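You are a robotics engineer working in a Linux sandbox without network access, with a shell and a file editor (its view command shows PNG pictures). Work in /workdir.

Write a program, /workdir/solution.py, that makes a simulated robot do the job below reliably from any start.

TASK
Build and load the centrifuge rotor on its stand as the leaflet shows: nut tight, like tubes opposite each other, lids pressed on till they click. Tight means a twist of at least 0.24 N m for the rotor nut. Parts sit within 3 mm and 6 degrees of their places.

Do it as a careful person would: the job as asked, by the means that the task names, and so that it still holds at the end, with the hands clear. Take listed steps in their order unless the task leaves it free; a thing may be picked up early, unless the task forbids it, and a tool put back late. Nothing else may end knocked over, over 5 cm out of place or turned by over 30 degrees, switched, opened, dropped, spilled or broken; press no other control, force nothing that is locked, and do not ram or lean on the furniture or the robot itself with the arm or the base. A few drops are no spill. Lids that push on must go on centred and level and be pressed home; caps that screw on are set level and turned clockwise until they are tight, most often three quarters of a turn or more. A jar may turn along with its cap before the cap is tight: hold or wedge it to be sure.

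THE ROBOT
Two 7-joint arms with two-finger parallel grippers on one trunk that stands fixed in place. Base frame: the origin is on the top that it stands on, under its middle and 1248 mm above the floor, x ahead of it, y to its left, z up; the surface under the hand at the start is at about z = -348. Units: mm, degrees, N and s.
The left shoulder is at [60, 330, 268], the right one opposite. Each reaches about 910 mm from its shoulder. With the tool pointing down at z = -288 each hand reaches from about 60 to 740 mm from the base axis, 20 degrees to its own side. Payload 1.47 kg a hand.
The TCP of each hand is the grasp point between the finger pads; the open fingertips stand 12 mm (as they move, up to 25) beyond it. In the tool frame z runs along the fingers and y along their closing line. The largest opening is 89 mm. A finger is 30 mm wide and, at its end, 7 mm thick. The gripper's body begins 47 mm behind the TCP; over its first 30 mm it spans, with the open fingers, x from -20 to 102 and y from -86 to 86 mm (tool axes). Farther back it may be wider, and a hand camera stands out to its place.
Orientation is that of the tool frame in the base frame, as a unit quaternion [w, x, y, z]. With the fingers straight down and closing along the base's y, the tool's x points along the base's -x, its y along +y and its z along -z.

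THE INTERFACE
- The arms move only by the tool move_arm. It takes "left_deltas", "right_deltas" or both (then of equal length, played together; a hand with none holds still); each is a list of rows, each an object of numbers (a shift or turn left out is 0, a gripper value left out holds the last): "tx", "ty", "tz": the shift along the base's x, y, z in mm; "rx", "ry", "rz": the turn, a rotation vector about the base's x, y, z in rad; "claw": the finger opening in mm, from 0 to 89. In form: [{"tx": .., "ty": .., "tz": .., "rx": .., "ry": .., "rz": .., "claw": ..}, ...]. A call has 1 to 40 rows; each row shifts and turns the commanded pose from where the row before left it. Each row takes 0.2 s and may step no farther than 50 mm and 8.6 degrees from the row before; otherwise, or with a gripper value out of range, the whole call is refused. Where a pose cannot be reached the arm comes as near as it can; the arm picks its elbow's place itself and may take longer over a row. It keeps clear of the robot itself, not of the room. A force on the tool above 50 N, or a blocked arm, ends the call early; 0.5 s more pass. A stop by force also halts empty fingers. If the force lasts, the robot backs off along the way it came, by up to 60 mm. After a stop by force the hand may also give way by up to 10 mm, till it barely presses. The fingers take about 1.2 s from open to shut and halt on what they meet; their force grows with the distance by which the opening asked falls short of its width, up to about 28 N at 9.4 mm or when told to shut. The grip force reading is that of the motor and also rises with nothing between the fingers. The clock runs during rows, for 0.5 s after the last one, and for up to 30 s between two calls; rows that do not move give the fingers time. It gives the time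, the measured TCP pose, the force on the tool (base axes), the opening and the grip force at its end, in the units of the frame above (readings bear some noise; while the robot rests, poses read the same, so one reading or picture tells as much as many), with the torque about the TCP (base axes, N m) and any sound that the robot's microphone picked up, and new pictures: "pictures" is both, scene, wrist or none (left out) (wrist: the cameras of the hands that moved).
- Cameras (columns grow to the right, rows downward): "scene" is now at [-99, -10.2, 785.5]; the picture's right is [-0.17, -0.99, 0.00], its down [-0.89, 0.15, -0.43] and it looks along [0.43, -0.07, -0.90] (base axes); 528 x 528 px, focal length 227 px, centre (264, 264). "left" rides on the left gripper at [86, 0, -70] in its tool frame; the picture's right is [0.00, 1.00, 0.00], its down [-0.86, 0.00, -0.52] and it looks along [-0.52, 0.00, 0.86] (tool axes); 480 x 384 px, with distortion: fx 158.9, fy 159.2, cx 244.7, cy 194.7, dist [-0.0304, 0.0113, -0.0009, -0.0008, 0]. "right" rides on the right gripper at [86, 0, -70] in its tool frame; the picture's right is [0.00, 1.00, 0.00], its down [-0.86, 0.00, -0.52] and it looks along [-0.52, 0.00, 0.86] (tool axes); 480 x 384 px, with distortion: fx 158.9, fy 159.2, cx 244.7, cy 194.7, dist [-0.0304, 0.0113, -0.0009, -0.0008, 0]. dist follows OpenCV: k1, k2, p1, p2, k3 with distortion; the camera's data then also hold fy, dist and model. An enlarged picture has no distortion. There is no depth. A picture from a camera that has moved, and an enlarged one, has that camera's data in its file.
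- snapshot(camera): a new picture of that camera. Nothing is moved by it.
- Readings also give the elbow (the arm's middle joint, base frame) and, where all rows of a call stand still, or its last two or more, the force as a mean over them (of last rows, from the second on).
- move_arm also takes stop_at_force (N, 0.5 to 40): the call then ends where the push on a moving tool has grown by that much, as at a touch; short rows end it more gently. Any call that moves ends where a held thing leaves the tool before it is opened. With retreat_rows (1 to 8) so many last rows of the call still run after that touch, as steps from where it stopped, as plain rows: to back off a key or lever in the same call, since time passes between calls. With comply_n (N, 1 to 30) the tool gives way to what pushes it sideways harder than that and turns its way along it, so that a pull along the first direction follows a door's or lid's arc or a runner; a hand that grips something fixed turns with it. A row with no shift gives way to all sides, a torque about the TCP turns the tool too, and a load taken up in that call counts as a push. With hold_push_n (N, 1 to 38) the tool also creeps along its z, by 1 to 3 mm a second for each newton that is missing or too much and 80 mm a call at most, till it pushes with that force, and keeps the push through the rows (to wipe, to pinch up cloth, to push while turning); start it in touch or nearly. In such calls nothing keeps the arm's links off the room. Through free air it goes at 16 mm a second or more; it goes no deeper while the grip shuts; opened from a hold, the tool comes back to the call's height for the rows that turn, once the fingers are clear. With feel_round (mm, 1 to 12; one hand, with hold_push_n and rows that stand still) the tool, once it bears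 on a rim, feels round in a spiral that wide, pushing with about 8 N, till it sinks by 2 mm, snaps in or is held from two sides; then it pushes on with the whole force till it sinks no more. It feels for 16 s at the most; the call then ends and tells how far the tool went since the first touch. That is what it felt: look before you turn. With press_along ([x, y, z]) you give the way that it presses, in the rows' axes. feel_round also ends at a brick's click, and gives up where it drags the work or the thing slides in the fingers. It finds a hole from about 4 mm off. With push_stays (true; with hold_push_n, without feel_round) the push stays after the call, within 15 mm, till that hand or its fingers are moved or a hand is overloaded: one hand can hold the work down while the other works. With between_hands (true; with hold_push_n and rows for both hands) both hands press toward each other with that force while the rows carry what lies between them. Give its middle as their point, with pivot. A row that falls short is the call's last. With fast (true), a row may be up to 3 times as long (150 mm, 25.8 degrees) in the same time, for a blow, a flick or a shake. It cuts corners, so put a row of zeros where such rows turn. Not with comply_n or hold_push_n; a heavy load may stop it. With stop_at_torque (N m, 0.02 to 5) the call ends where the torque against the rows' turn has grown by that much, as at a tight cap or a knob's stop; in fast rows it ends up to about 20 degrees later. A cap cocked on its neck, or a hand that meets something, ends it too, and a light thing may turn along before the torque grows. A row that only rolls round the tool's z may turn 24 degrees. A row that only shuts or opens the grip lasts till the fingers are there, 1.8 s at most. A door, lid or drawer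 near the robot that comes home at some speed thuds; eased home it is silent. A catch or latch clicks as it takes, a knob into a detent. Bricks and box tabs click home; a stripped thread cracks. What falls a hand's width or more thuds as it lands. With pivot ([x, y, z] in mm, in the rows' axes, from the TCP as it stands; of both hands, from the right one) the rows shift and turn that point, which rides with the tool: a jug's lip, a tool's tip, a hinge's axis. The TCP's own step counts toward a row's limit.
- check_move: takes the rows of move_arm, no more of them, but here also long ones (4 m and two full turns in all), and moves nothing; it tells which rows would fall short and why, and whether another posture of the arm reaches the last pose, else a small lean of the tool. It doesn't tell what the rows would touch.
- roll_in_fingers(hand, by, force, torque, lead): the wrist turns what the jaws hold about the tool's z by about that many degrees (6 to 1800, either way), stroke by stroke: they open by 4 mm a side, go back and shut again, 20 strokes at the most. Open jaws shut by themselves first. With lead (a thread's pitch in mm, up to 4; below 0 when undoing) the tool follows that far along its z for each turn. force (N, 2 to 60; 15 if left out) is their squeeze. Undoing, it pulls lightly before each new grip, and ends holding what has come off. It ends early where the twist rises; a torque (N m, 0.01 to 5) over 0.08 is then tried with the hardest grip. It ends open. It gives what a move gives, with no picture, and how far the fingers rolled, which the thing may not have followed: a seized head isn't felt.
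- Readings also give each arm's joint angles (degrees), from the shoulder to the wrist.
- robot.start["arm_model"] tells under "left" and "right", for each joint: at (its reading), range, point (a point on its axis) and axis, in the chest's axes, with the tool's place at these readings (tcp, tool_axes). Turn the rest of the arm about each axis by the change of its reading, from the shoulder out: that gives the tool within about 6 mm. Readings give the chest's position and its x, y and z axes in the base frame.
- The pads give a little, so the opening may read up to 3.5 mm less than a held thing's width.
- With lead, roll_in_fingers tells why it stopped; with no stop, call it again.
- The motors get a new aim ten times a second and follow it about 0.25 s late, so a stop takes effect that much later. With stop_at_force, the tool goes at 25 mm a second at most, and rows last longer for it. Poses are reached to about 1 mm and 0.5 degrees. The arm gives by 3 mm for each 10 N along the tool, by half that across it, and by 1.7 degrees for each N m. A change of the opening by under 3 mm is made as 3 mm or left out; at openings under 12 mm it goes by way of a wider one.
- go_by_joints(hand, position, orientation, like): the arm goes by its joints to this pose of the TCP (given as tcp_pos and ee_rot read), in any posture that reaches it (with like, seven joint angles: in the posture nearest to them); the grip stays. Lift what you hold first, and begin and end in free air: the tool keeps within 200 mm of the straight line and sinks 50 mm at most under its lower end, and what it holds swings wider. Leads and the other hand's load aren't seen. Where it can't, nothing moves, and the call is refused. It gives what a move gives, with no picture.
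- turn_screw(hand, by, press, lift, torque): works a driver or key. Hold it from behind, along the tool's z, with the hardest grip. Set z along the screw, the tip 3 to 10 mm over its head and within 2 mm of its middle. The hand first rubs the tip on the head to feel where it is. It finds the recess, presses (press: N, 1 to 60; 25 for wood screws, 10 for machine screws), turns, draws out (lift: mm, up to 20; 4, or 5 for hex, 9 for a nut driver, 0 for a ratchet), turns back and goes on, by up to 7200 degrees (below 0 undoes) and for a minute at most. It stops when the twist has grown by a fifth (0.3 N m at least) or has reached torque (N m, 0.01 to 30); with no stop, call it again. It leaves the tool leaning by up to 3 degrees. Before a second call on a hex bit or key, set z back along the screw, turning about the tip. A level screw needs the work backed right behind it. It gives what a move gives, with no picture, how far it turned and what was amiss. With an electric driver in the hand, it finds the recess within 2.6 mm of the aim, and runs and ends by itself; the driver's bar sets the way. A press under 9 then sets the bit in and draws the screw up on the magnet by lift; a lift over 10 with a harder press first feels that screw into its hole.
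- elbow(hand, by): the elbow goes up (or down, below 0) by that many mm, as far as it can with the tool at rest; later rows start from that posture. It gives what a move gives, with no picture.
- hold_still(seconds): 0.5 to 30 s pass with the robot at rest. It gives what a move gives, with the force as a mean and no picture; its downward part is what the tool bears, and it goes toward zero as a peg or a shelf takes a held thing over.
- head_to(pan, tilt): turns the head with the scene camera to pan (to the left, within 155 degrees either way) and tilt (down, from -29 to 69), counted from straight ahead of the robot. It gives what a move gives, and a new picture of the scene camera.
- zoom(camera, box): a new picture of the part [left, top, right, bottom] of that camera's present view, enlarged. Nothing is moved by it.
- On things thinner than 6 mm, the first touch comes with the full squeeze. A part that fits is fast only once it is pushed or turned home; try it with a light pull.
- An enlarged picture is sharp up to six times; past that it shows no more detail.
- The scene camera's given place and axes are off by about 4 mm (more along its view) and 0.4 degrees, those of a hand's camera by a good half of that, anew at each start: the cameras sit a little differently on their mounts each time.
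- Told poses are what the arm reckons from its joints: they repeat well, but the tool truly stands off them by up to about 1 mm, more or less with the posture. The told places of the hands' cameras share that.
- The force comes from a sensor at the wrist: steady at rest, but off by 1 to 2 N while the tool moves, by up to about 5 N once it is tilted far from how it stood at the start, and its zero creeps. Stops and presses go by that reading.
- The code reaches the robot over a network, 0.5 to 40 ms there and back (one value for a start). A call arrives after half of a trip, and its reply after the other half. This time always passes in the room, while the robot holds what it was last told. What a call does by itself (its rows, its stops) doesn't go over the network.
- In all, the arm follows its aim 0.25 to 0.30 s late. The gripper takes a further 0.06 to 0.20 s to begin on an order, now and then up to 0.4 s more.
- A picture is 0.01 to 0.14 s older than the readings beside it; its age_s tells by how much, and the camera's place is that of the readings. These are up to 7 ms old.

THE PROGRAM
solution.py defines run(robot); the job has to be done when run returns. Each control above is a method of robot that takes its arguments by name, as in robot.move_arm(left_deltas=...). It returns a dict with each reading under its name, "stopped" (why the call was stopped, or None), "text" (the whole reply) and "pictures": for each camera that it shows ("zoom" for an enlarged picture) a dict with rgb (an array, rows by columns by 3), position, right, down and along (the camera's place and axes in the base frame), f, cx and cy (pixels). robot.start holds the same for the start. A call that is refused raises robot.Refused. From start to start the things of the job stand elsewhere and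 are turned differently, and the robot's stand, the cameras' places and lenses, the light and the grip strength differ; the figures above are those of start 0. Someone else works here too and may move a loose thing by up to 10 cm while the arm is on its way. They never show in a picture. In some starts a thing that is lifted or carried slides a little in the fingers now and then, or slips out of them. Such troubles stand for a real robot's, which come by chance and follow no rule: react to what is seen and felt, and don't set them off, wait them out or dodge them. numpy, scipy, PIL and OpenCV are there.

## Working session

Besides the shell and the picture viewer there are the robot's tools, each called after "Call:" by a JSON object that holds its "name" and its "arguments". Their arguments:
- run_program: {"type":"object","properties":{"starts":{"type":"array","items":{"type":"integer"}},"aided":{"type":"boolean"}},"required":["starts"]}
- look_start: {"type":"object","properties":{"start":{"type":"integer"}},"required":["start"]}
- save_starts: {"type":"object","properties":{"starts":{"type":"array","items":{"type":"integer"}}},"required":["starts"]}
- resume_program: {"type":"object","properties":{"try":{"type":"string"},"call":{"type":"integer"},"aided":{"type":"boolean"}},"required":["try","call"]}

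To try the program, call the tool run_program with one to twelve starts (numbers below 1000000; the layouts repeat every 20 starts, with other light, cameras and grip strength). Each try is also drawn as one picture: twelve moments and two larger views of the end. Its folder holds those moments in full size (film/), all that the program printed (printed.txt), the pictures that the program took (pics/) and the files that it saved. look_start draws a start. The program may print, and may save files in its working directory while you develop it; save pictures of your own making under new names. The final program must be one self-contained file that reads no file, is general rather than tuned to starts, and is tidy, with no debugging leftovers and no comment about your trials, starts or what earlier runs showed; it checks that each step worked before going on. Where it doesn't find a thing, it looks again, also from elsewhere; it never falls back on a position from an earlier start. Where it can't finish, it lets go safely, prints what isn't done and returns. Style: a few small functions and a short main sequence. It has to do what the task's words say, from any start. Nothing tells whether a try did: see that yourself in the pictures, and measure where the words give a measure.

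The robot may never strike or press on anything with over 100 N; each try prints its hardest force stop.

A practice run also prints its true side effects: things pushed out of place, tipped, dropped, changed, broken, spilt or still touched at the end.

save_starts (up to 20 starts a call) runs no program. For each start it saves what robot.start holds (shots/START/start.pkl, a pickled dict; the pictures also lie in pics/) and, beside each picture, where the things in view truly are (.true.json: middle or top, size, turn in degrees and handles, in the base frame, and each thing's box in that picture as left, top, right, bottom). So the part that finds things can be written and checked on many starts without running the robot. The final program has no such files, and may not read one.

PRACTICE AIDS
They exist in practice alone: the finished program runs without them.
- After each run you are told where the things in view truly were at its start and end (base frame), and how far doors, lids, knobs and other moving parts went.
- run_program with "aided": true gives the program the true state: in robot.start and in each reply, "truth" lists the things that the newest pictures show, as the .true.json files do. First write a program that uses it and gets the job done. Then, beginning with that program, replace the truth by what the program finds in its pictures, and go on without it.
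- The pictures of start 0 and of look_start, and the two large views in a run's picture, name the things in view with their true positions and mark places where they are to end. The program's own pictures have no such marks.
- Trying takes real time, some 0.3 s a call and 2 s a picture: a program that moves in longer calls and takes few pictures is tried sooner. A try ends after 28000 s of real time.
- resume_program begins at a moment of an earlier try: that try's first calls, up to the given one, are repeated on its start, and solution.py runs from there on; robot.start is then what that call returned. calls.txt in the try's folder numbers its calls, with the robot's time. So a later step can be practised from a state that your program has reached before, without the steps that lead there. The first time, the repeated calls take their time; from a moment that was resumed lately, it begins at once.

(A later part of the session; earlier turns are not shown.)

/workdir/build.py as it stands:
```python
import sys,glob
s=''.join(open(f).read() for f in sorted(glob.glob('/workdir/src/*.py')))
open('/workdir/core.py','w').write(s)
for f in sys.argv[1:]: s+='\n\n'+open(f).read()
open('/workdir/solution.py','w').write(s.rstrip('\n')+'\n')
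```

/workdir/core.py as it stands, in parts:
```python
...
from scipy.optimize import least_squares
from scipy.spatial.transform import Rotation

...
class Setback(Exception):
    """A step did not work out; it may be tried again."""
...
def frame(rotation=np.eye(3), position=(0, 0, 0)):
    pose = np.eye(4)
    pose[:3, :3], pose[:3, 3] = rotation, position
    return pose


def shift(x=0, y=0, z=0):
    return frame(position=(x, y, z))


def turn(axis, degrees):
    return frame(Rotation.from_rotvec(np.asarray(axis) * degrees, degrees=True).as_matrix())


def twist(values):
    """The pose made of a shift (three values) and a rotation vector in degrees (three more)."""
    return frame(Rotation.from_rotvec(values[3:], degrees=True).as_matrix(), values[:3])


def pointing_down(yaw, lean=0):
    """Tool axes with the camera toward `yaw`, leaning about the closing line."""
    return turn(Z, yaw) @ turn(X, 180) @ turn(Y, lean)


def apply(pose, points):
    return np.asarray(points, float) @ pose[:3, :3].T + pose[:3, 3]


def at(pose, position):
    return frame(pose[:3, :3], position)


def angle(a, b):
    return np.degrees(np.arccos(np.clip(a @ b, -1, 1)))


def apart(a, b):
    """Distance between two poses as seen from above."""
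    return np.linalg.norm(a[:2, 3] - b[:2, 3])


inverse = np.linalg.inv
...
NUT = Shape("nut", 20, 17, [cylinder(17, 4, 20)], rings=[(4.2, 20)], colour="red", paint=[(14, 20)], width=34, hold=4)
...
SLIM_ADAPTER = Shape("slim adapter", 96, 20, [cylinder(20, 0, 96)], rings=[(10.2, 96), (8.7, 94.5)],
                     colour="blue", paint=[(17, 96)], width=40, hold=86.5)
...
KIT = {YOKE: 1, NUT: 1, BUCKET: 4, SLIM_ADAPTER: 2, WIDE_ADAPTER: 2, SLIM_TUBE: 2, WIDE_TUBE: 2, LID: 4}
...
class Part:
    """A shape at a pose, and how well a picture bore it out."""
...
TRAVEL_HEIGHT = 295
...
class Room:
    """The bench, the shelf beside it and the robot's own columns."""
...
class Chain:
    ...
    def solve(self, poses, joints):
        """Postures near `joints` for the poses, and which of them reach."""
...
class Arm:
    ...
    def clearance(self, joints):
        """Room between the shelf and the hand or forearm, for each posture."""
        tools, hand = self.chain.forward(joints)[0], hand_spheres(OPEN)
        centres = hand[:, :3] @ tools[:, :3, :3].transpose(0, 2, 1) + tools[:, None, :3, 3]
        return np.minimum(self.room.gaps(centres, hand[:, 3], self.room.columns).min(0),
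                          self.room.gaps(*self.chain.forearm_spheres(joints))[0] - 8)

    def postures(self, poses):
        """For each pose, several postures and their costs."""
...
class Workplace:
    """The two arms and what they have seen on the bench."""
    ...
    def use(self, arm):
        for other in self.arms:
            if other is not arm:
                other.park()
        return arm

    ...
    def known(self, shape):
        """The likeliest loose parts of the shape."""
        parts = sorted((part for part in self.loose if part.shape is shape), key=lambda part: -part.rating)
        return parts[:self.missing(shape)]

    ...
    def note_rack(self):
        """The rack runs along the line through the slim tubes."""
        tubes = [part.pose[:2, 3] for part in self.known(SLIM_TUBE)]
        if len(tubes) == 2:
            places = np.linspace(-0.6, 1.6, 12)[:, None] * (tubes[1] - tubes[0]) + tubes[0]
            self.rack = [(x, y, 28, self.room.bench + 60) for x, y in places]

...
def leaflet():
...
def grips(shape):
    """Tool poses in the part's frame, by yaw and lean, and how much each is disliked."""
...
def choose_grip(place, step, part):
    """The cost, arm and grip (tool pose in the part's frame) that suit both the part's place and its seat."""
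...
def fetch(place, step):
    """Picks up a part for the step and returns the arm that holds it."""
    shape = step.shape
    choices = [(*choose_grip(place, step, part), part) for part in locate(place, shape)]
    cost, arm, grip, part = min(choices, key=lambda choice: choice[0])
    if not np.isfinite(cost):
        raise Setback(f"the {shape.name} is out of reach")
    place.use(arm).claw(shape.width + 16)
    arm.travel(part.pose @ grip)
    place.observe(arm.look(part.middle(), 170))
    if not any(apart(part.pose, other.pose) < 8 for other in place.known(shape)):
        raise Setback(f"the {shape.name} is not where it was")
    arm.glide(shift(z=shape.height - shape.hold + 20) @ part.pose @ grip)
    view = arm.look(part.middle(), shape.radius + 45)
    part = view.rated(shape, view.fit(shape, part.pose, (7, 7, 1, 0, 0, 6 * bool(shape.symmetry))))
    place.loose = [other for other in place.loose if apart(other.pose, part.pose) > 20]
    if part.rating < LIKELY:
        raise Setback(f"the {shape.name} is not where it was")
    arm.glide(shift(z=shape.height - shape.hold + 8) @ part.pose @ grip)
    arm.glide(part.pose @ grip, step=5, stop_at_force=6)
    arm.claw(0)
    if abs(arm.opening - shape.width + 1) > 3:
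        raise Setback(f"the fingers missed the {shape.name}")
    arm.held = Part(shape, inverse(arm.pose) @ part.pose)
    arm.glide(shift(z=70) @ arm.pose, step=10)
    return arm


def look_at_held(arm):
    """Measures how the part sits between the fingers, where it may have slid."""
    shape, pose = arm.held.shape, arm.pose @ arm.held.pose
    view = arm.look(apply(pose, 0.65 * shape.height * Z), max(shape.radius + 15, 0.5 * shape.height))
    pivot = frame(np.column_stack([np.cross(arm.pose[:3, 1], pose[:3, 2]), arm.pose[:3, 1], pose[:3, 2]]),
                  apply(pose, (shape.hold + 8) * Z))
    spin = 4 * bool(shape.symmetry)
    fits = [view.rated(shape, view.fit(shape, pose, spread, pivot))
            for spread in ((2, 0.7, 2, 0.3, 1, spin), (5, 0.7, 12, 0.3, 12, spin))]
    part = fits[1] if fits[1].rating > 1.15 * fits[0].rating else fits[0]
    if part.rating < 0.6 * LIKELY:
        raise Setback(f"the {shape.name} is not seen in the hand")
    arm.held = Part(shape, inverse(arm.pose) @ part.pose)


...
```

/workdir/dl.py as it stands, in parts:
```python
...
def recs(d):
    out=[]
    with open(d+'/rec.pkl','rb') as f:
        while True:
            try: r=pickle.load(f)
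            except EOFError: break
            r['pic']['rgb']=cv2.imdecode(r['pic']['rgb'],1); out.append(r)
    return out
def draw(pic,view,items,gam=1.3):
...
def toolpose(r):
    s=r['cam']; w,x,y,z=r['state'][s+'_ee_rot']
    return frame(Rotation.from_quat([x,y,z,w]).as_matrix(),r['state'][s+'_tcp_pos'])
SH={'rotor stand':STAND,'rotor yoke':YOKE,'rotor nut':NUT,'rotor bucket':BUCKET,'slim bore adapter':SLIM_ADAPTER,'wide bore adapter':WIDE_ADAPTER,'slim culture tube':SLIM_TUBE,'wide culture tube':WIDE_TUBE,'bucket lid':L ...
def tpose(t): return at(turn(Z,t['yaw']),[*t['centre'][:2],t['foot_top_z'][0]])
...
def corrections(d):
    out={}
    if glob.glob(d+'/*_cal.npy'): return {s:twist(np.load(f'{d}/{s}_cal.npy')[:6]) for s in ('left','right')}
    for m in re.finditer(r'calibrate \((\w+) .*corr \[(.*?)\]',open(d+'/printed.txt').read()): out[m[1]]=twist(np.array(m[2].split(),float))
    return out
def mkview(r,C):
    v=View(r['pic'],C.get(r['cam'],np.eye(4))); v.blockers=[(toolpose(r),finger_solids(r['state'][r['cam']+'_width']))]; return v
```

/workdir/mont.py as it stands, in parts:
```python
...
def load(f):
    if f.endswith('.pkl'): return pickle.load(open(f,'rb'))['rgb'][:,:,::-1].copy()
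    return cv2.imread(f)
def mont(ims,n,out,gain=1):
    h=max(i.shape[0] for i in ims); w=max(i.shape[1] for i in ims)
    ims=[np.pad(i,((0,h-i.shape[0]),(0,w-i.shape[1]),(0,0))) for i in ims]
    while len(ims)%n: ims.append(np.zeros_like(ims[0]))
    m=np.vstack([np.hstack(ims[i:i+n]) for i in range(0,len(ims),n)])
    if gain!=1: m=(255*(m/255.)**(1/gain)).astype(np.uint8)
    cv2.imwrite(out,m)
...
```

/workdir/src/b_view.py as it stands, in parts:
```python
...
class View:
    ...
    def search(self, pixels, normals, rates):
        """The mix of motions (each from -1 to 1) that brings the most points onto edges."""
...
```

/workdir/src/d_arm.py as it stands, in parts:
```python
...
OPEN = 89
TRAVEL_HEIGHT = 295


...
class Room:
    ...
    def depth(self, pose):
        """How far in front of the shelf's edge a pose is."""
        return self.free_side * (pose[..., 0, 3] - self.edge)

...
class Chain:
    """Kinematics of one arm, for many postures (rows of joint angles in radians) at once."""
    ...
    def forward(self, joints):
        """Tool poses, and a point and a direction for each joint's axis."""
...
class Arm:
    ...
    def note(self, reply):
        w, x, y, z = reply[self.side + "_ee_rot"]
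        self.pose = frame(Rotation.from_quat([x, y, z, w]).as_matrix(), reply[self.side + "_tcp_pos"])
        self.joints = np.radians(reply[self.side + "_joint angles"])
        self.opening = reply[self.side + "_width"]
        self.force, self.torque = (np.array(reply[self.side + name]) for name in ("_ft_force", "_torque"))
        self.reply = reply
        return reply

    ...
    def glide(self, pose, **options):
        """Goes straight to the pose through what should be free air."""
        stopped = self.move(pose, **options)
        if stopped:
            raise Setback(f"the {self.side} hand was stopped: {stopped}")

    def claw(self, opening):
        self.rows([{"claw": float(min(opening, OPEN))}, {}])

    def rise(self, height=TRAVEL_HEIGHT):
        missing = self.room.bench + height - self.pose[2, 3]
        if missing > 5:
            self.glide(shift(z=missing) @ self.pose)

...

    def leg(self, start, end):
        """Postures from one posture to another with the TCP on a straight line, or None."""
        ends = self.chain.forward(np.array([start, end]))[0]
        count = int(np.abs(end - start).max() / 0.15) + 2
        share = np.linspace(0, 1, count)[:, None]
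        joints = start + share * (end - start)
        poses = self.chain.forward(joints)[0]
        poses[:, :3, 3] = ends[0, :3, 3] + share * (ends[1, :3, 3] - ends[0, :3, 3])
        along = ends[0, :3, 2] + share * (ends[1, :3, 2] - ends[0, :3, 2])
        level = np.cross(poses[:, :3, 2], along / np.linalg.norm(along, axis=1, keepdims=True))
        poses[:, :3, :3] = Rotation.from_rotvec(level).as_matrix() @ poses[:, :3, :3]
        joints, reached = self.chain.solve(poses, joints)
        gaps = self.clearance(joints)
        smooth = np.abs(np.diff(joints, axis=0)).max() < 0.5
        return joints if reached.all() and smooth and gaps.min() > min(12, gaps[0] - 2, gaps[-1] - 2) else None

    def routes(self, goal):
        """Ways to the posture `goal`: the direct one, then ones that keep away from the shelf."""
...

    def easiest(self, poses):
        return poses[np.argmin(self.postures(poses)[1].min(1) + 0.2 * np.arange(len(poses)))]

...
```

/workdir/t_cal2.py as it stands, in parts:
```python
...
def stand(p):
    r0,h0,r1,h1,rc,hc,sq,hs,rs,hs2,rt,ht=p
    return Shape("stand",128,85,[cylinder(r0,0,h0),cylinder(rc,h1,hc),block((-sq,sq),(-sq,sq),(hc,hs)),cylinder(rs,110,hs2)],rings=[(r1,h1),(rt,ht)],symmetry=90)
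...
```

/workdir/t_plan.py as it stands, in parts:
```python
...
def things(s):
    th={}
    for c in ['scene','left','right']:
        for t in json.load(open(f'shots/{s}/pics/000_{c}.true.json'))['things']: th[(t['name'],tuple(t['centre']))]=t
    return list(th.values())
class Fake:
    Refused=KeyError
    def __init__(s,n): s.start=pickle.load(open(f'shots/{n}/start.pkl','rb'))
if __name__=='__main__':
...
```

View /workdir/view/m.png

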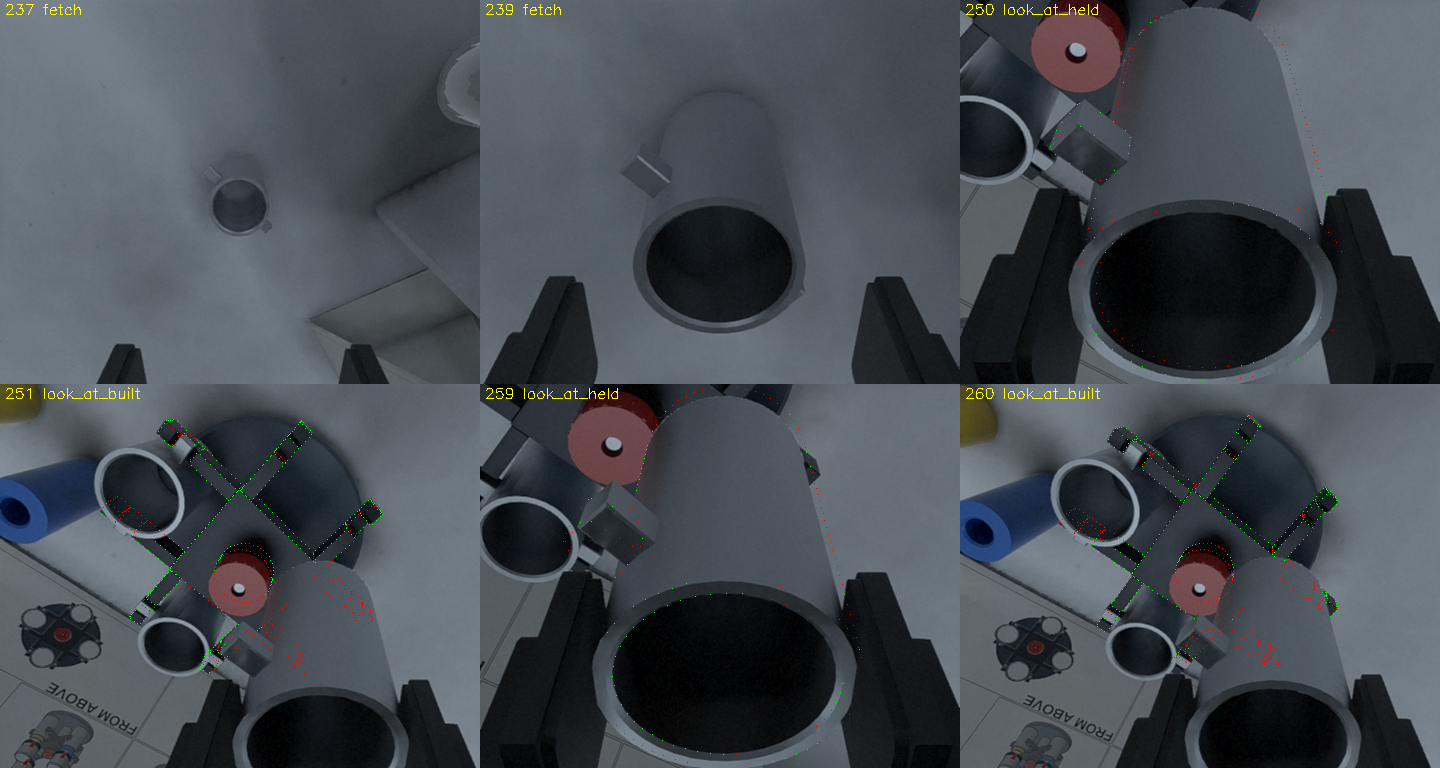

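```bash
cd /workdir && cat > t_held.py <<'E'
from dl import *
import sys
ims=[]
for d in sys.argv[1:]:
    R=recs(d); C=corrections(d); txt=open(d+'/printed.txt').read().split('\n')
    for r in R:
        if r['tag']=='look_at_held' and r['n']<255+100*('14' in d):
            T=toolpose(r); t=min(r['truth'],key=lambda t:np.linalg.norm(np.array(t['centre'])-apply(T,[0,0,50])))
            sh=SH[t['name']]; P=tpose(t); v=mkview(r,C)
            L=inverse(T)@P
            print(d,r['n'],sh.name,'true in tool',L[:3,3],'yaw %.1f'%np.degrees(np.arctan2(L[1,0],L[0,0])),'tilt',t['tilt'],'f %.0f'%v.f,'w',r['state'][r['cam']+'_width'])
            for l in txt:
                if l.startswith(f"#{r['n']} look_at_held"):
                    m=re.search(r'<([a-z ]+) \[(.*?)\]',l); F=twist(np.array(m[2].split(),float)); print('      fit',F[:3,3],'yaw %.1f'%np.degrees(np.arctan2(F[1,0],F[0,0])))
            ims.append(draw(r['pic'],v,[(sh,T@F)]))
mont(ims[:12],4,'view/m.png')
E
python3 t_held.py runs/013_start0 runs/013_start14; cat mont.py
```

```text
runs/013_start0 115 yoke true in tool [ 1.17 -0.13 18.7 ] yaw -90.1 tilt 0 f 184 w 72.0
      fit [ 1.28 -1.28 19.68] yaw -0.3
runs/013_start0 139 nut true in tool [ 1.15 -0.5  27.89] yaw 155.8 tilt 0 f 701 w 33.6
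      fit [ 1.76 -1.74 29.  ] yaw 14.9
runs/013_start0 167 bucket true in tool [ 3.11 -0.28 95.71] yaw -90.4 tilt 0 f 598 w 48.1
      fit [ 0.77 -0.23 95.94] yaw -90.1
runs/013_start0 193 bucket true in tool [ 2.36  1.02 96.38] yaw -89.8 tilt 0 f 602 w 48.1
      fit [ 0.04  0.29 96.43] yaw -89.9
runs/013_start0 218 bucket true in tool [-0.43 -0.32 95.8 ] yaw 90.3 tilt 0 f 602 w 48.1
      fit [-0.54 -1.83 97.25] yaw -90.1
runs/013_start0 250 bucket true in tool [ 0.62  0.17 95.5 ] yaw 44.8 tilt 0 f 597 w 47.7
      fit [ 1.44  0.5  95.78] yaw -139.9
runs/013_start14 113 yoke true in tool [ 1.63 -0.43 18.  ] yaw -90.0 tilt 0 f 182 w 72.0
      fit [ 0.19 -0.67 18.97] yaw -0.2
runs/013_start14 136 nut true in tool [ 0.11 -0.5  27.7 ] yaw 134.8 tilt 0 f 696 w 32.8
      fit [-0.44 -1.28 27.84] yaw 15.1
runs/013_start14 162 bucket true in tool [ 1.43 -0.13 95.4 ] yaw 89.9 tilt 0 f 595 w 48.1
      fit [ 1.44 -0.95 95.5 ] yaw -90.0
runs/013_start14 186 bucket true in tool [ 0.43 -0.11 96.3 ] yaw -90.1 tilt 0 f 599 w 48.1
      fit [ 0.35 -0.98 96.44] yaw -89.7
runs/013_start14 212 bucket true in tool [ 2.14  0.02 95.09] yaw -74.7 tilt 0 f 595 w 47.3
      fit [ 1.27 -1.41 94.99] yaw -75.9
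runs/013_start14 243 bucket true in tool [-0.18  0.43 96.9 ] yaw -59.2 tilt 0 f 600 w 47.6
      fit [-1.33 -1.46 96.94] yaw 120.0
runs/013_start14 270 slim adapter true in tool [  0.75  -0.16 109.8 ] yaw 80.5 tilt 0 f 573 w 39.3
      fit [  0.1   -0.43 108.55] yaw -14.9
import sys,cv2,pickle,numpy as np
def load(f):
    if f.endswith('.pkl'): return pickle.load(open(f,'rb'))['rgb'][:,:,::-1].copy()
    return cv2.imread(f)
def mont(ims,n,out,gain=1):
    h=max(i.shape[0] for i in ims); w=max(i.shape[1] for i in ims)
    ims=[np.pad(i,((0,h-i.shape[0]),(0,w-i.shape[1]),(0,0))) for i in ims]
    while len(ims)%n: ims.append(np.zeros_like(ims[0]))
    m=np.vstack([np.hstack(ims[i:i+n]) for i in range(0,len(ims),n)])
    if gain!=1: m=(255*(m/255.)**(1/gain)).astype(np.uint8)
    cv2.imwrite(out,m)
if __name__=='__main__':
    mont([load(f) for f in sys.argv[3:]],int(sys.argv[1]),'view/m.png',float(sys.argv[2]))
```

View /workdir/view/m.png

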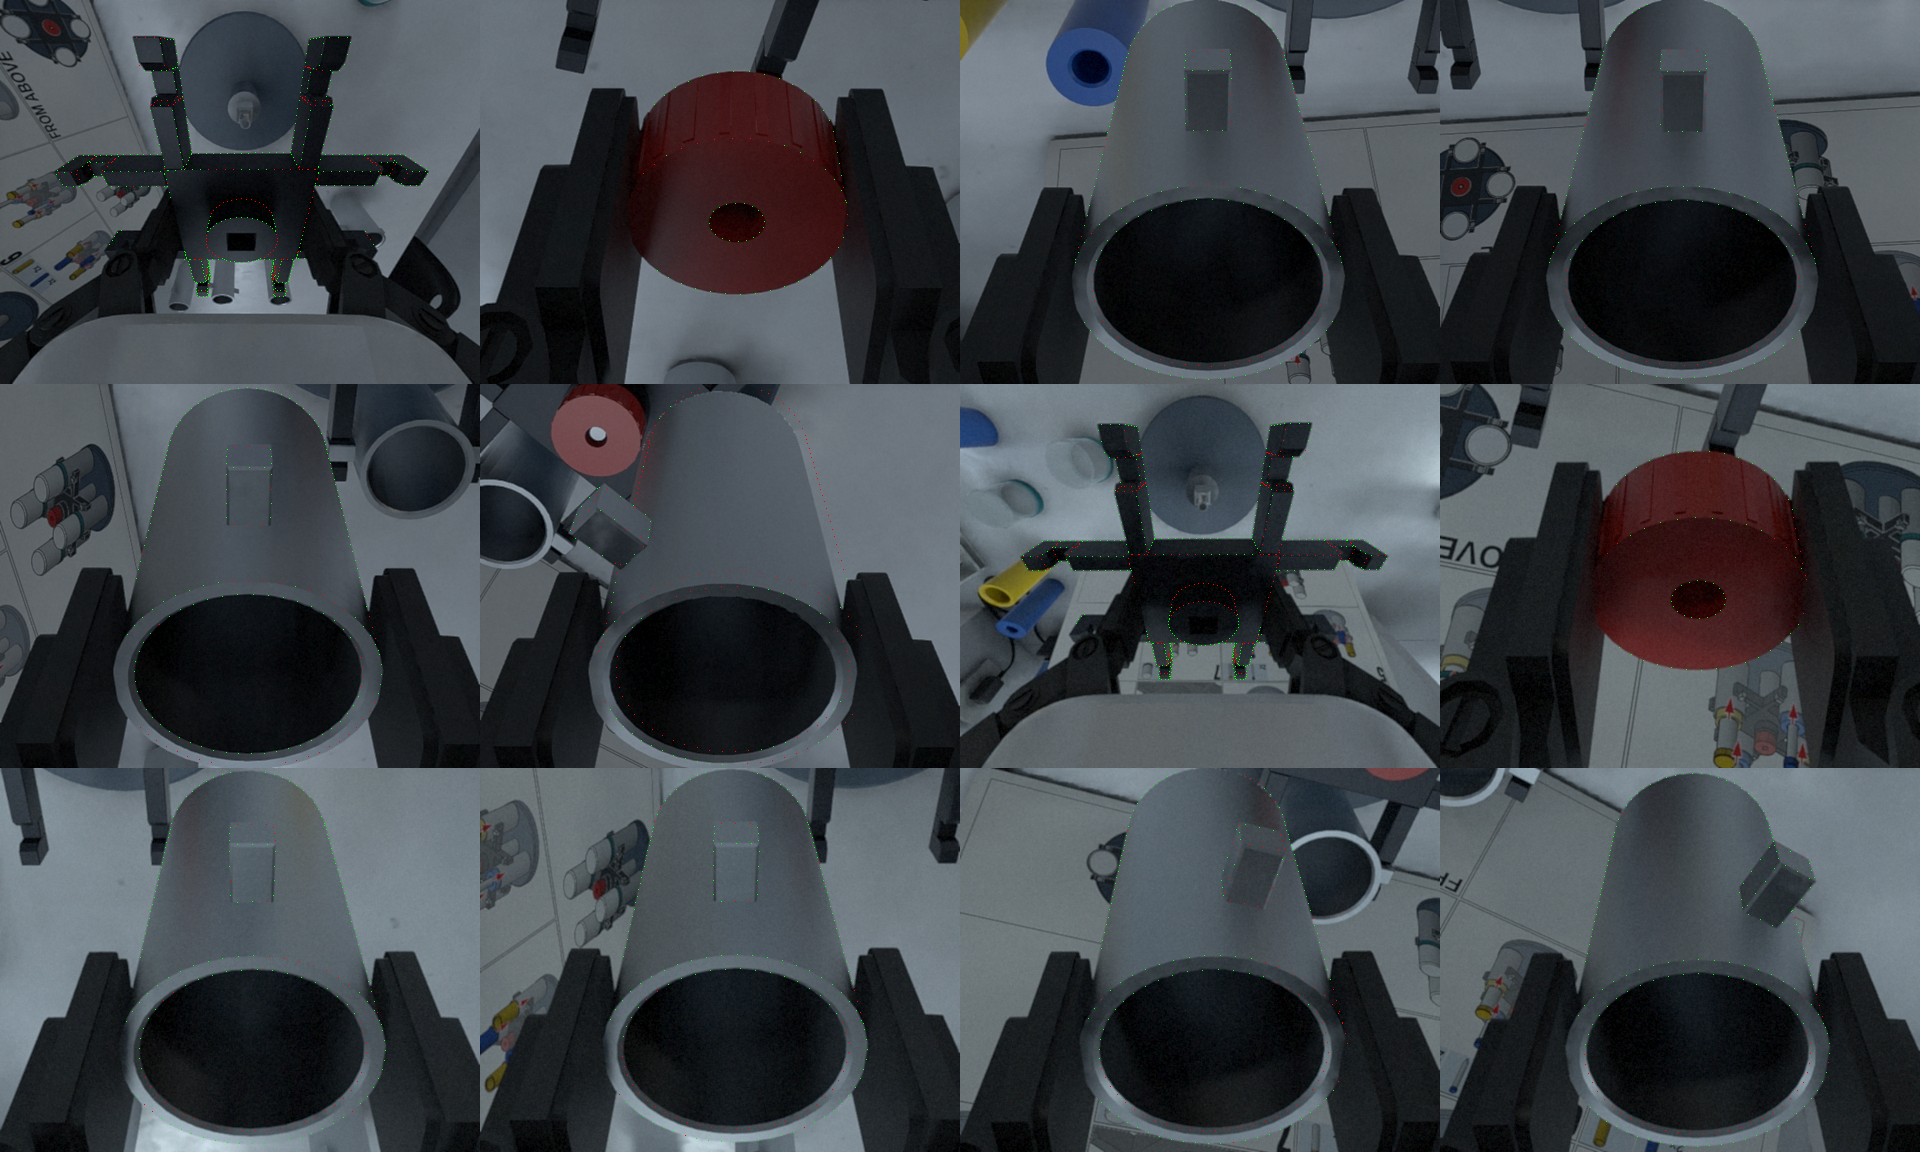

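```bash
cd /workdir && tail -32 runs/013_start14/printed.txt | cut -c1-250 | head -20; cat > t_route.py <<'E'
from core import *
import pickle,sys
np.set_printoptions(suppress=True,precision=1,linewidth=200)
d=pickle.load(open('runs/013_start14/state7.pkl','rb'))
class F:
    Refused=KeyError
    start=d['start']
a=Arm(F,'left'); a.room=Room(**d['room']); print(a.room)
print(np.degrees(a.chain.limits).round())
names={x.name:x for x in KIT}; loose=[Part(names[n],p,r) for n,p,r in d['loose']]
part=[p for p in loose if p.shape is SLIM_ADAPTER and p.pose[0,3]<200][0]
poses,dis=grips(SLIM_ADAPTER)
P=(part.pose@poses).reshape(-1,4,4)
q,c=a.postures(P)
print(c.min(1).reshape(poses.shape[:2]).T)
for i in np.argsort(c.min(1))[:6]:
    j=c[i].argmin(); g=q[i,j]; pose=P[i]
    print('yaw',15*(i//5),'lean',[0,10,-10,20,-20][i%5],c[i,j],np.degrees(g).round(),a.clearance(g[None]))
    above = at(pose, [*pose[:2, 3], a.room.bench + TRAVEL_HEIGHT])
    for share in (0.25, 0.5, 0.75, 1):
        between = at(pose, pose[:3, 3] + share * (above[:3, 3] - pose[:3, 3]))
        (g,), (reached,) = a.chain.solve(between, [g]); print('    ',reached,np.degrees(g).round(),a.clearance(g[None]))
E
python3 t_route.py
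```

```text
#281 !! fetch ( [slim adapter]) the left arm finds no way to [ 188.  334. -235.]
#282 !! fetch ( [slim adapter]) the left arm finds no way to [ 188.  334. -235.]
#283 !! fetch ( [slim adapter]) the left arm finds no way to [ 188.  334. -235.]
#284 !! fetch ( [slim adapter]) the left arm finds no way to [ 188.  334. -235.]
calls 284 time 550.7 real 745 cpu 39
Traceback (most recent call last):
  File "solution.py", line 1159, in run
    try: _run(_R[0])
         ~~~~^^^^^^^
  File "solution.py", line 1075, in run
    complete(place, step)
    ~~~~~~~~^^^^^^^^^^^^^
  File "solution.py", line 1145, in complete
    return _complete(place,step)
  File "solution.py", line 1067, in complete
    raise trouble
Room(bench=np.float64(-348.45321102912385), edge=np.float64(133.56280562988013), free_side=1, shelf_top=np.float64(2.5467889708761504), columns=[(60, 330, 55, 330), (60, -330, 55, 330), (0, 0, 45, 900)])
[[-175. -116. -175.   -3. -175.  -95. -175.]
 [ 175.  118.  175.  181.  175.  178.  175.]]
[[ inf  inf  inf  inf  inf  inf  inf  inf  inf  inf  inf  inf  inf  inf  inf  inf  inf  inf  inf  inf  inf  inf  inf  inf]
 [ inf  inf  inf  inf  inf  inf  inf  inf  inf  inf  inf  inf  inf  inf  inf  inf  inf  inf  inf  inf  inf  inf  inf  inf]
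 [10.7 10.2  9.5  inf  inf  inf  inf  inf  inf  inf  inf  inf  inf  inf  inf  inf  inf  inf  inf  inf  inf  inf  9.7 10.3]
 [ inf  inf  inf  inf  inf  inf  inf  inf  inf  inf  inf  inf  inf  inf  inf  inf  inf  inf  inf  inf  inf  inf  inf  inf]
 [ 3.   3.1  6.4  inf  inf  inf  inf  inf  inf  inf  inf  inf  inf  inf  inf  inf  inf  inf  inf  inf  inf  inf  7.   3. ]]
yaw 0 lean -20 2.981190153155467 [  15.   66.    2.  135.  117.    5. -101.] [26.1]
     True [  9.  57.   6. 143. 112.  -0. -99.] [26.]
     True [ -8.  49.  20. 150. 105. -13. -95.] [26.]
     True [ -28.   46.   38.  153.  111.  -26. -103.] [26.1]
     True [ -40.   41.   50.  155.  122.  -33. -114.] [37.1]
yaw 345 lean -20 3.043501967450282 [  29.   67.   -3.  136.  116.    8. -105.] [25.1]
     True [  25.   57.    0.  144.  110.    3. -101.] [25.1]
     True [  7.  47.  14. 154.  93.  -9. -87.] [24.9]
     True [ -16.   44.   33.  154.  111.  -25. -111.] [25.1]
     True [ -29.   38.   45.  155.  123.  -32. -123.] [25.1]
yaw 15 lean -20 3.079932814153616 [  7.  65.   3. 136. 116.   6. -93.] [25.1]
     True [  2.  56.   7. 144. 112.   1. -90.] [25.1]
     True [-17.  49.  23. 151. 101. -12. -82.] [25.1]
     True [-40.  48.  43. 154. 107. -28. -92.] [25.1]
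     True [ -51.   44.   55.  156.  120.  -34. -103.] [25.1]
yaw 30 lean -20 6.375087805180266 [  0.  65.   3. 136. 118.   8. -88.] [14.8]
     True [ -5.  55.   8. 144. 114.   4. -84.] [14.8]
     True [-19.  47.  20. 152. 104.  -5. -75.] [14.8]
     True [-45.  46.  42. 155. 109. -23. -85.] [14.8]
     True [-58.  43.  56. 156. 121. -31. -96.] [14.8]
yaw 330 lean -20 6.964584281032328 [  29.   68.   -2.  132.  132.    1. -133.] [14.8]
     True [  26.   59.    1.  140.  131.   -2. -134.] [14.8]
     True [  20.   49.    6.  146.  129.   -8. -134.] [14.8]
     True [   9.   40.   15.  151.  130.  -16. -137.] [14.8]
     True [  -5.   32.   27.  153.  136.  -25. -145.] [14.8]
yaw 30 lean -10 9.499682741004456 [  10.   64.   -3.  138.  149.   17. -113.] [10.8]
     True [   8.   54.   -2.  145.  148.   14. -112.] [10.8]
     True [   4.   44.    1.  152.  145.    9. -111.] [10.8]
     True [  -4.   32.   10.  157.  142.    1. -107.] [10.8]
     True [ -28.   23.   33.  161.  140.  -10. -107.] [10.9]
```

```bash
cd /workdir && cat >> t_route.py <<'E'
from dl import recs
st=[r for r in recs('runs/013_start14')][-1]['state']; a.note(st); print(np.degrees(a.joints),a.pose[:3,3])
a.joints=a.chain.solve(at(a.pose,[*a.pose[:2,3],-53]),[a.joints])[0][0]
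g=np.radians([-40,41,50,155,122,-33,-114.])
print([None if r is None else len(r) for r in a.routes(g)])
E
python3 t_route.py | tail -2; grep -n "refus" runs/013_start14/printed.txt runs/013_start0/printed.txt | head; tail -45 runs/013_start14/printed.txt | head -14 | cut -c1-200; tail -8 runs/013_start14/calls.txt | cut -c1-300
```

```text
[ 33.2  54.5   1.8 113.3  -5.8  12.7  24.5] [ 458.8   42.5 -169.9]
[None, None, None]
== step 5 bucket at call 221
#236 fetch ( [bucket]) -> right <bucket [   0.1    -1.14   97.25  -89.77 -155.9    -0.09] r0.00> w47.6 q[  8.  53. -17. 145. 139.  21. -23.]
#243 look_at_held (right) -> None <bucket [ -1.33  -1.46  96.94  89.86 155.79   0.28] r0.00>
#244 look_at_built ( right [yoke] (4 4 0.70)) -> <yoke [ 385.39   44.59 -265.74   -0.     -0.     -1.34] r0.56> nominal [ 385.31   44.27 -264.98   -0.     -0.     -1.39]
#248 lower (right [bucket] [ 383.73  -26.89 -319.74    0.     -0.    -91.34]) -> 0.99 F[-0.8 -0.8  0.9] T[-1. -7.  3.]
#252 look_at_built ( right [bucket] (4 4 6)) -> <bucket [ 384.05  -27.25 -318.72    0.     -0.    -91.38] r0.60> nominal [ 383.9   -27.4  -318.45    0.     -0.    -91.33]
== step 6 slim adapter at call 252
#265 fetch ( [slim adapter]) -> left <slim adapter [   1.03   -0.73  109.46 -178.36   23.4     0.54] r0.00> w39.3 q[  1.  48.  -0. 135.  -9.  -2.  -5.]
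#270 look_at_held (left) -> None <slim adapter [   0.1    -0.43  108.55 -178.29   23.39    0.2 ] r0.00>
#271 look_at_built ( left [bucket] (4 4 0.70)) -> <bucket [ 458.59   42.17 -317.41   -0.     -0.     -1.39] r0.61> nominal [ 458.45   42.6  -317.67   -0.     -0.     -0.65]
#275 lower (left [slim adapter] [ 458.59   42.17 -313.41   -0.     -0.     -0.57]) -> 0.66 F[0.4 0.  0.6] T[ 3.  7. -1.]
#279 look_at_built ( left [slim adapter] (4 4 6)) -> <slim adapter [ 458.58   42.42 -312.82   -0.     -0.     -0.58] r0.72> nominal [ 458.23   42.82 -313.08   -0.     -0.     -0.58]
== step 7 slim adapter at call 279
#281 !! fetch ( [slim adapter]) the left arm finds no way to [ 188.  334. -235.]
277 541.0 s move_arm
278 542.5 s move_arm
279 542.6 s zoom
280 544.6 s move_arm
281 546.0 s move_arm
282 547.6 s move_arm
283 549.1 s move_arm
284 550.7 s move_arm
```

```bash
cd /workdir && python3 - <<'E'
import re
s=open('src/d_arm.py').read()
a=s.index("    def leg(self, start, end):"); b=s.index("    def easiest(")
s=s[:a]+'''    def effort(self, starts, ends):
        """Costs of joint moves, which must keep the tool high, about upright and clear of the shelf."""
        joints = (starts + np.linspace(0, 1, 16)[:, None, None] * (ends - starts)).reshape(-1, 7)
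        tools, gaps = self.chain.forward(joints)[0], self.clearance(joints)
        fine = (tools[:, 2, 3] > self.room.bench + TRAVEL_HEIGHT - 18) & (tools[:, 2, 2] < -0.75)
        risk = np.where(fine, ((35 - gaps).clip(0) / 10) ** 2, np.inf).reshape(16, -1)
        gaps = gaps.reshape(16, -1)
        risk[:, gaps.min(0) < np.minimum(gaps[0], gaps[-1]).clip(max=15) - 2] = np.inf
        return (0.2 + np.abs((ends - starts) * JOINT_WEIGHTS).max(1)) * (1 + risk.mean(0))

    def route(self, goal):
        """Postures that lead to the posture `goal`, if need be by way of the free air over the bench."""
        stops = np.array([self.joints, goal])
        if self.effort(stops[:1], stops[1:])[0] > 1.3 * (0.2 + np.abs((goal - self.joints) * JOINT_WEIGHTS).max()):
            random = np.random.default_rng(0)
            mixes = self.joints + random.uniform(0, 1, (36, 7)) * (goal - self.joints)
            poses = np.array([at(pointing_down(heading(pose)), pose[:3, 3]) for pose in self.chain.forward(mixes)[0]])
            poses[:, 0, 3] += self.room.free_side * (random.uniform(120, 320, 36) - self.room.depth(poses)).clip(0)
            poses[:, 2, 3] = self.room.bench + TRAVEL_HEIGHT + random.uniform(0, 110, 36)
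            stops = np.vstack([stops, self.chain.solve(poses, mixes)[0]])
        costs = np.zeros((len(stops), len(stops)))
        i, j = np.triu_indices(len(stops), 1)
        costs[i, j] = self.effort(stops[i], stops[j])
        totals, following = dijkstra(costs, directed=False, indices=1, return_predecessors=True)
        found, here = [], 0
        while here != 1 and np.isfinite(totals[0]):
            start, end = stops[here], stops[here := following[here]]
            found += list(np.linspace(start, end, int(np.abs((end - start) * JOINT_WEIGHTS).max() / 0.6) + 2)[1:])
        return found

    def swing(self, pose, joints):
        x, y, z, w = Rotation.from_matrix(pose[:3, :3]).as_quat().tolist()
        reply = self.robot.go_by_joints(hand=self.side, position=pose[:3, 3].tolist(),
                                        orientation=[w, x, y, z], like=np.degrees(joints).tolist())
        if self.note(reply)["stopped"]:
            raise Setback(f"the {self.side} arm was stopped on its way: {reply['stopped']}")

    def travel(self, pose):
        """Goes over everything to a place above the pose, in a posture that can go down to it."""
        self.rise()
        above = at(pose, [*pose[:2, 3], max(pose[2, 3], self.room.bench + TRAVEL_HEIGHT)])
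        (options,), (costs,) = self.postures([pose])
        for goal in options[np.argsort(costs)][:np.isfinite(costs).sum()]:
            for place in np.linspace(pose[:3, 3], above[:3, 3], 5):
                (goal,), (reached,) = self.chain.solve(at(pose, place), [goal])
            route = self.route(goal) if reached else []
            try:
                for joints in route:
                    self.swing(above if joints is route[-1] else self.chain.forward(joints[None])[0][0], joints)
            except self.robot.Refused:
                continue
            if route:
                return
        raise Setback(f"the {self.side} arm finds no way to {pose[:3, 3].round()}")

'''+s[b:]
s=s.replace("TRAVEL_HEIGHT = 295\n","TRAVEL_HEIGHT = 310\nJOINT_WEIGHTS = np.array([1, 1, 1, 1, 0.7, 1, 0.4])\n")
s=s.replace('''            raise Setback(f"the {self.side} hand was stopped: {stopped}")
''','''            raise Setback(f"the {self.side} hand was stopped: {stopped}")
        if np.linalg.norm(self.pose[:3, 3] - pose[:3, 3]) > 4:
            raise Setback(f"the {self.side} hand doesn't reach {pose[:3, 3].round()}")
''')
open('src/d_arm.py','w').write(s)
s=open('src/a_geometry.py').read()
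s=s.replace("from scipy.spatial","from scipy.sparse.csgraph import dijkstra\nfrom scipy.spatial")
s=s.replace('''def apart(a, b):''','''def heading(pose):
    return np.degrees(np.arctan2(pose[1, 0], pose[0, 0]))


def apart(a, b):''')
open('src/a_geometry.py','w').write(s)
s=open('src/f_job.py').read()
s=s.replace('''    arm.held = Part(shape, inverse(arm.pose) @ part.pose)
    arm.glide(shift(z=70)''','''    held = inverse(arm.pose) @ part.pose
    arm.held = Part(shape, shift(y=-held[1, 3]) @ held)
    arm.glide(shift(z=70)''')
s=s.replace("max(shape.radius + 15, 0.5 * shape.height))","max(shape.radius + 22, 0.7 * shape.height))")
s=s.replace("((2, 0.7, 2, 0.3, 1, spin), (5, 0.7, 12, 0.3, 12, spin))","((2.5, 2.5, 2, 0.3, 0.7, spin), (5, 2, 12, 0.3, 12, spin))")
open('src/f_job.py','w').write(s)
E
python3 build.py; cat > t_sim.py <<'E'
"""offline: whole motion sequence with a kinematic fake robot"""
from core import *
import core,pickle,json,time,sys
from t_plan import things
from dl import SH,tpose
np.set_printoptions(suppress=True,precision=0,linewidth=200)
class Fake:
    class Refused(Exception): pass
    def __init__(s,n): s.start=pickle.load(open(f'shots/{n}/start.pkl','rb')); s.st=dict(s.start); s.ch={x:Chain(s.start,x) for x in('left','right')}; s.n=0; s.gap=99
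    def put(s,side,pose,q):
        x,y,z,w=Rotation.from_matrix(pose[:3,:3]).as_quat(); s.st.update({side+'_ee_rot':[w,x,y,z],side+'_tcp_pos':pose[:3,3].copy(),side+'_joint angles':np.degrees(q),'stopped':None})
        s.gap=min(s.gap,s.arms[side].clearance(q[None])[0]); return dict(s.st)
    def go_by_joints(s,hand,position,orientation,like):
        s.n+=1; w,x,y,z=orientation; return s.put(hand,frame(Rotation.from_quat([x,y,z,w]).as_matrix(),position),np.radians(like))
    def move_arm(s,**k):
        side='left' if 'left_deltas' in k else 'right'; a=s.arms[side]; P=a.pose.copy(); q=a.joints
        for r in k[side+'_deltas']:
            if 'tx' not in r: continue
            P[:3,3]+=[r['tx'],r['ty'],r['tz']]; P[:3,:3]=Rotation.from_rotvec([r['rx'],r['ry'],r['rz']]).as_matrix()@P[:3,:3]
            (q,),(ok,)=a.chain.solve(P,[q])
            s.put(side,P if ok else a.chain.forward(q[None])[0][0],q)
        return dict(s.st,stopped=None)
for n in map(int,sys.argv[1:]):
    t0=time.time(); rb=Fake(n); th=[t for t in things(n) if t['name'] in SH]; pl=Workplace.__new__(Workplace); pl.arms=[Arm(rb,x) for x in('left','right')]; rb.arms={a.side:a for a in pl.arms}
    pl.stand=tpose([t for t in th if t['name']=='rotor stand'][0]); b=pl.stand[2,3]
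    pl.room=Room(b,512 if n==1 else 187 if n==19 else 137,-1 if n==1 else 1,b+351,[(60,330,55,330),(60,-330,55,330),(0,0,45,900)])
    pl.loose=[Part(SH[t['name']],tpose(t),1) for t in th if t['name']!='rotor stand']; pl.built=[]; pl.rack=[]; pl.note_rack()
    for a in pl.arms: a.room=pl.room; a.stand=pl.stand
    out=[]
    for step in leaflet():
        sh=step.shape
        if not pl.known(sh): pl.built.append(step); continue
        cost,arm,grip,part=min([(*choose_grip(pl,step,p),p) for p in pl.known(sh)],key=lambda c:c[0]); rb.gap=99; n0=rb.n; msg=''
        try:
            pl.use(arm); arm.travel(part.pose@grip); arm.glide(part.pose@grip); q=np.degrees(arm.joints)
            tools=[arm.stand@step.seat@turn(Z,y)@grip for y in range(0,360,sh.symmetry or 15)]; tool=arm.easiest(tools); arm.travel(tool); arm.glide(tool)
        except Setback as e: msg=str(e)
        lean=angle(grip[:3,2],-Z)
        if msg or cost>8 or rb.gap<15 or (sh is NUT and lean>1): print(f'  {n} {sh.name} {part.pose[:2,3]} {arm.side} cost {cost:.1f} lean {lean:.0f} gap {rb.gap:.0f} legs {rb.n-n0} {q} {msg}')
        pl.loose.remove(part); pl.built.append(step)
    print(n,'legs',rb.n,'cpu %.0f'%(time.time()-t0))
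E
(python3 t_sim.py 0 1 2 3 4 5 6 7 8 9 > /tmp/a.txt 2>&1 &  python3 t_sim.py 10 11 12 13 14 15 16 17 18 19 > /tmp/b.txt 2>&1; wait); cat /tmp/a.txt /tmp/b.txt
```

```text
0 legs 73 cpu 15
  1 yoke [257. 210.] right cost 2.0 lean 0 gap 11 legs 11 [ 63.  36.   8. 103.  -7.  41.  75.] 
  1 bucket [247. 407.] left cost 4.4 lean 0 gap 99 legs 0 [ -3. -18.  -4. 159.  -2.  39.  75.] the left arm finds no way to [247. 407.  97.]
  1 slim adapter [ 457. -285.] left cost 36.4 lean 20 gap 72 legs 0 [ 81.  24.  -1. 106.  13.  50.  88.] the left arm finds no way to [ 457. -285.  114.]
  1 wide adapter [ 237. -336.] left cost 0.4 lean 0 gap 99 legs 0 [ 81.  24.  -1. 106.  13.  50.  88.] the left arm finds no way to [ 237. -336.  110.]
1 legs 78 cpu 15
2 legs 58 cpu 16
3 legs 77 cpu 15
4 legs 70 cpu 14
  5 bucket [ 211. -230.] left cost 17.8 lean 10 gap 15 legs 6 [ 55.  86.  25.  66. -33.  44.  45.] 
5 legs 73 cpu 16
6 legs 54 cpu 14
7 legs 62 cpu 16
8 legs 72 cpu 17
  9 bucket [ 207. -312.] right cost 23.6 lean 10 gap 9 legs 8 [   7.   66.    0.  135.  151.   16. -101.] 
  9 slim adapter [201. 253.] left cost 9.8 lean 10 gap 18 legs 8 [ 23.  63.   3. 135. 154.  14. -99.] 
9 legs 83 cpu 16
  10 slim tube [264. 355.] left cost 2.5 lean 0 gap 0 legs 5 [ 25.  74. -28. 151. -36. -49. -47.] 
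10 legs 67 cpu 13
  11 bucket [ 203. -332.] right cost 40.5 lean 10 gap 6 legs 9 [   6.   66.   -2.  135.  148.   17. -101.] 
11 legs 81 cpu 15
12 legs 71 cpu 16
  13 bucket [ 254. -417.] right cost 2.6 lean 0 gap 8 legs 5 [-54.  79.  24. 144.  33. -48.  49.] 
  13 slim tube [263. 368.] left cost 2.3 lean 0 gap 8 legs 6 [-41.  73.  26. 151.  35. -48.  64.] 
13 legs 67 cpu 15
  14 slim adapter [189. 333.] left cost 38.0 lean 20 gap 24 legs 5 [  24.   66.   -2.  136.  114.    7. -101.] the left hand doesn't reach [189. 333. -38.]
  14 wide adapter [261. 313.] left cost 2.8 lean 0 gap -2 legs 8 [ 37.  79. -26. 147. -33. -50. -63.] 
14 legs 68 cpu 15
15 legs 74 cpu 16
  16 bucket [ 205. -253.] right cost 28.6 lean 20 gap 3 legs 12 [-41.  86.  32. 145.  44. -37. -12.] 
  16 wide adapter [195. 339.] left cost 15.6 lean 20 gap 30 legs 4 [-25.  71.  23. 143.  66. -25. -62.] the left hand doesn't reach [195. 339. -38.]
16 legs 78 cpu 16
17 legs 63 cpu 15
18 legs 77 cpu 16
  19 wide adapter [263. 392.] left cost 15.4 lean 10 gap 10 legs 9 [ -8.  62.  -0. 130. 125.   8. -85.] 
19 legs 71 cpu 16
```

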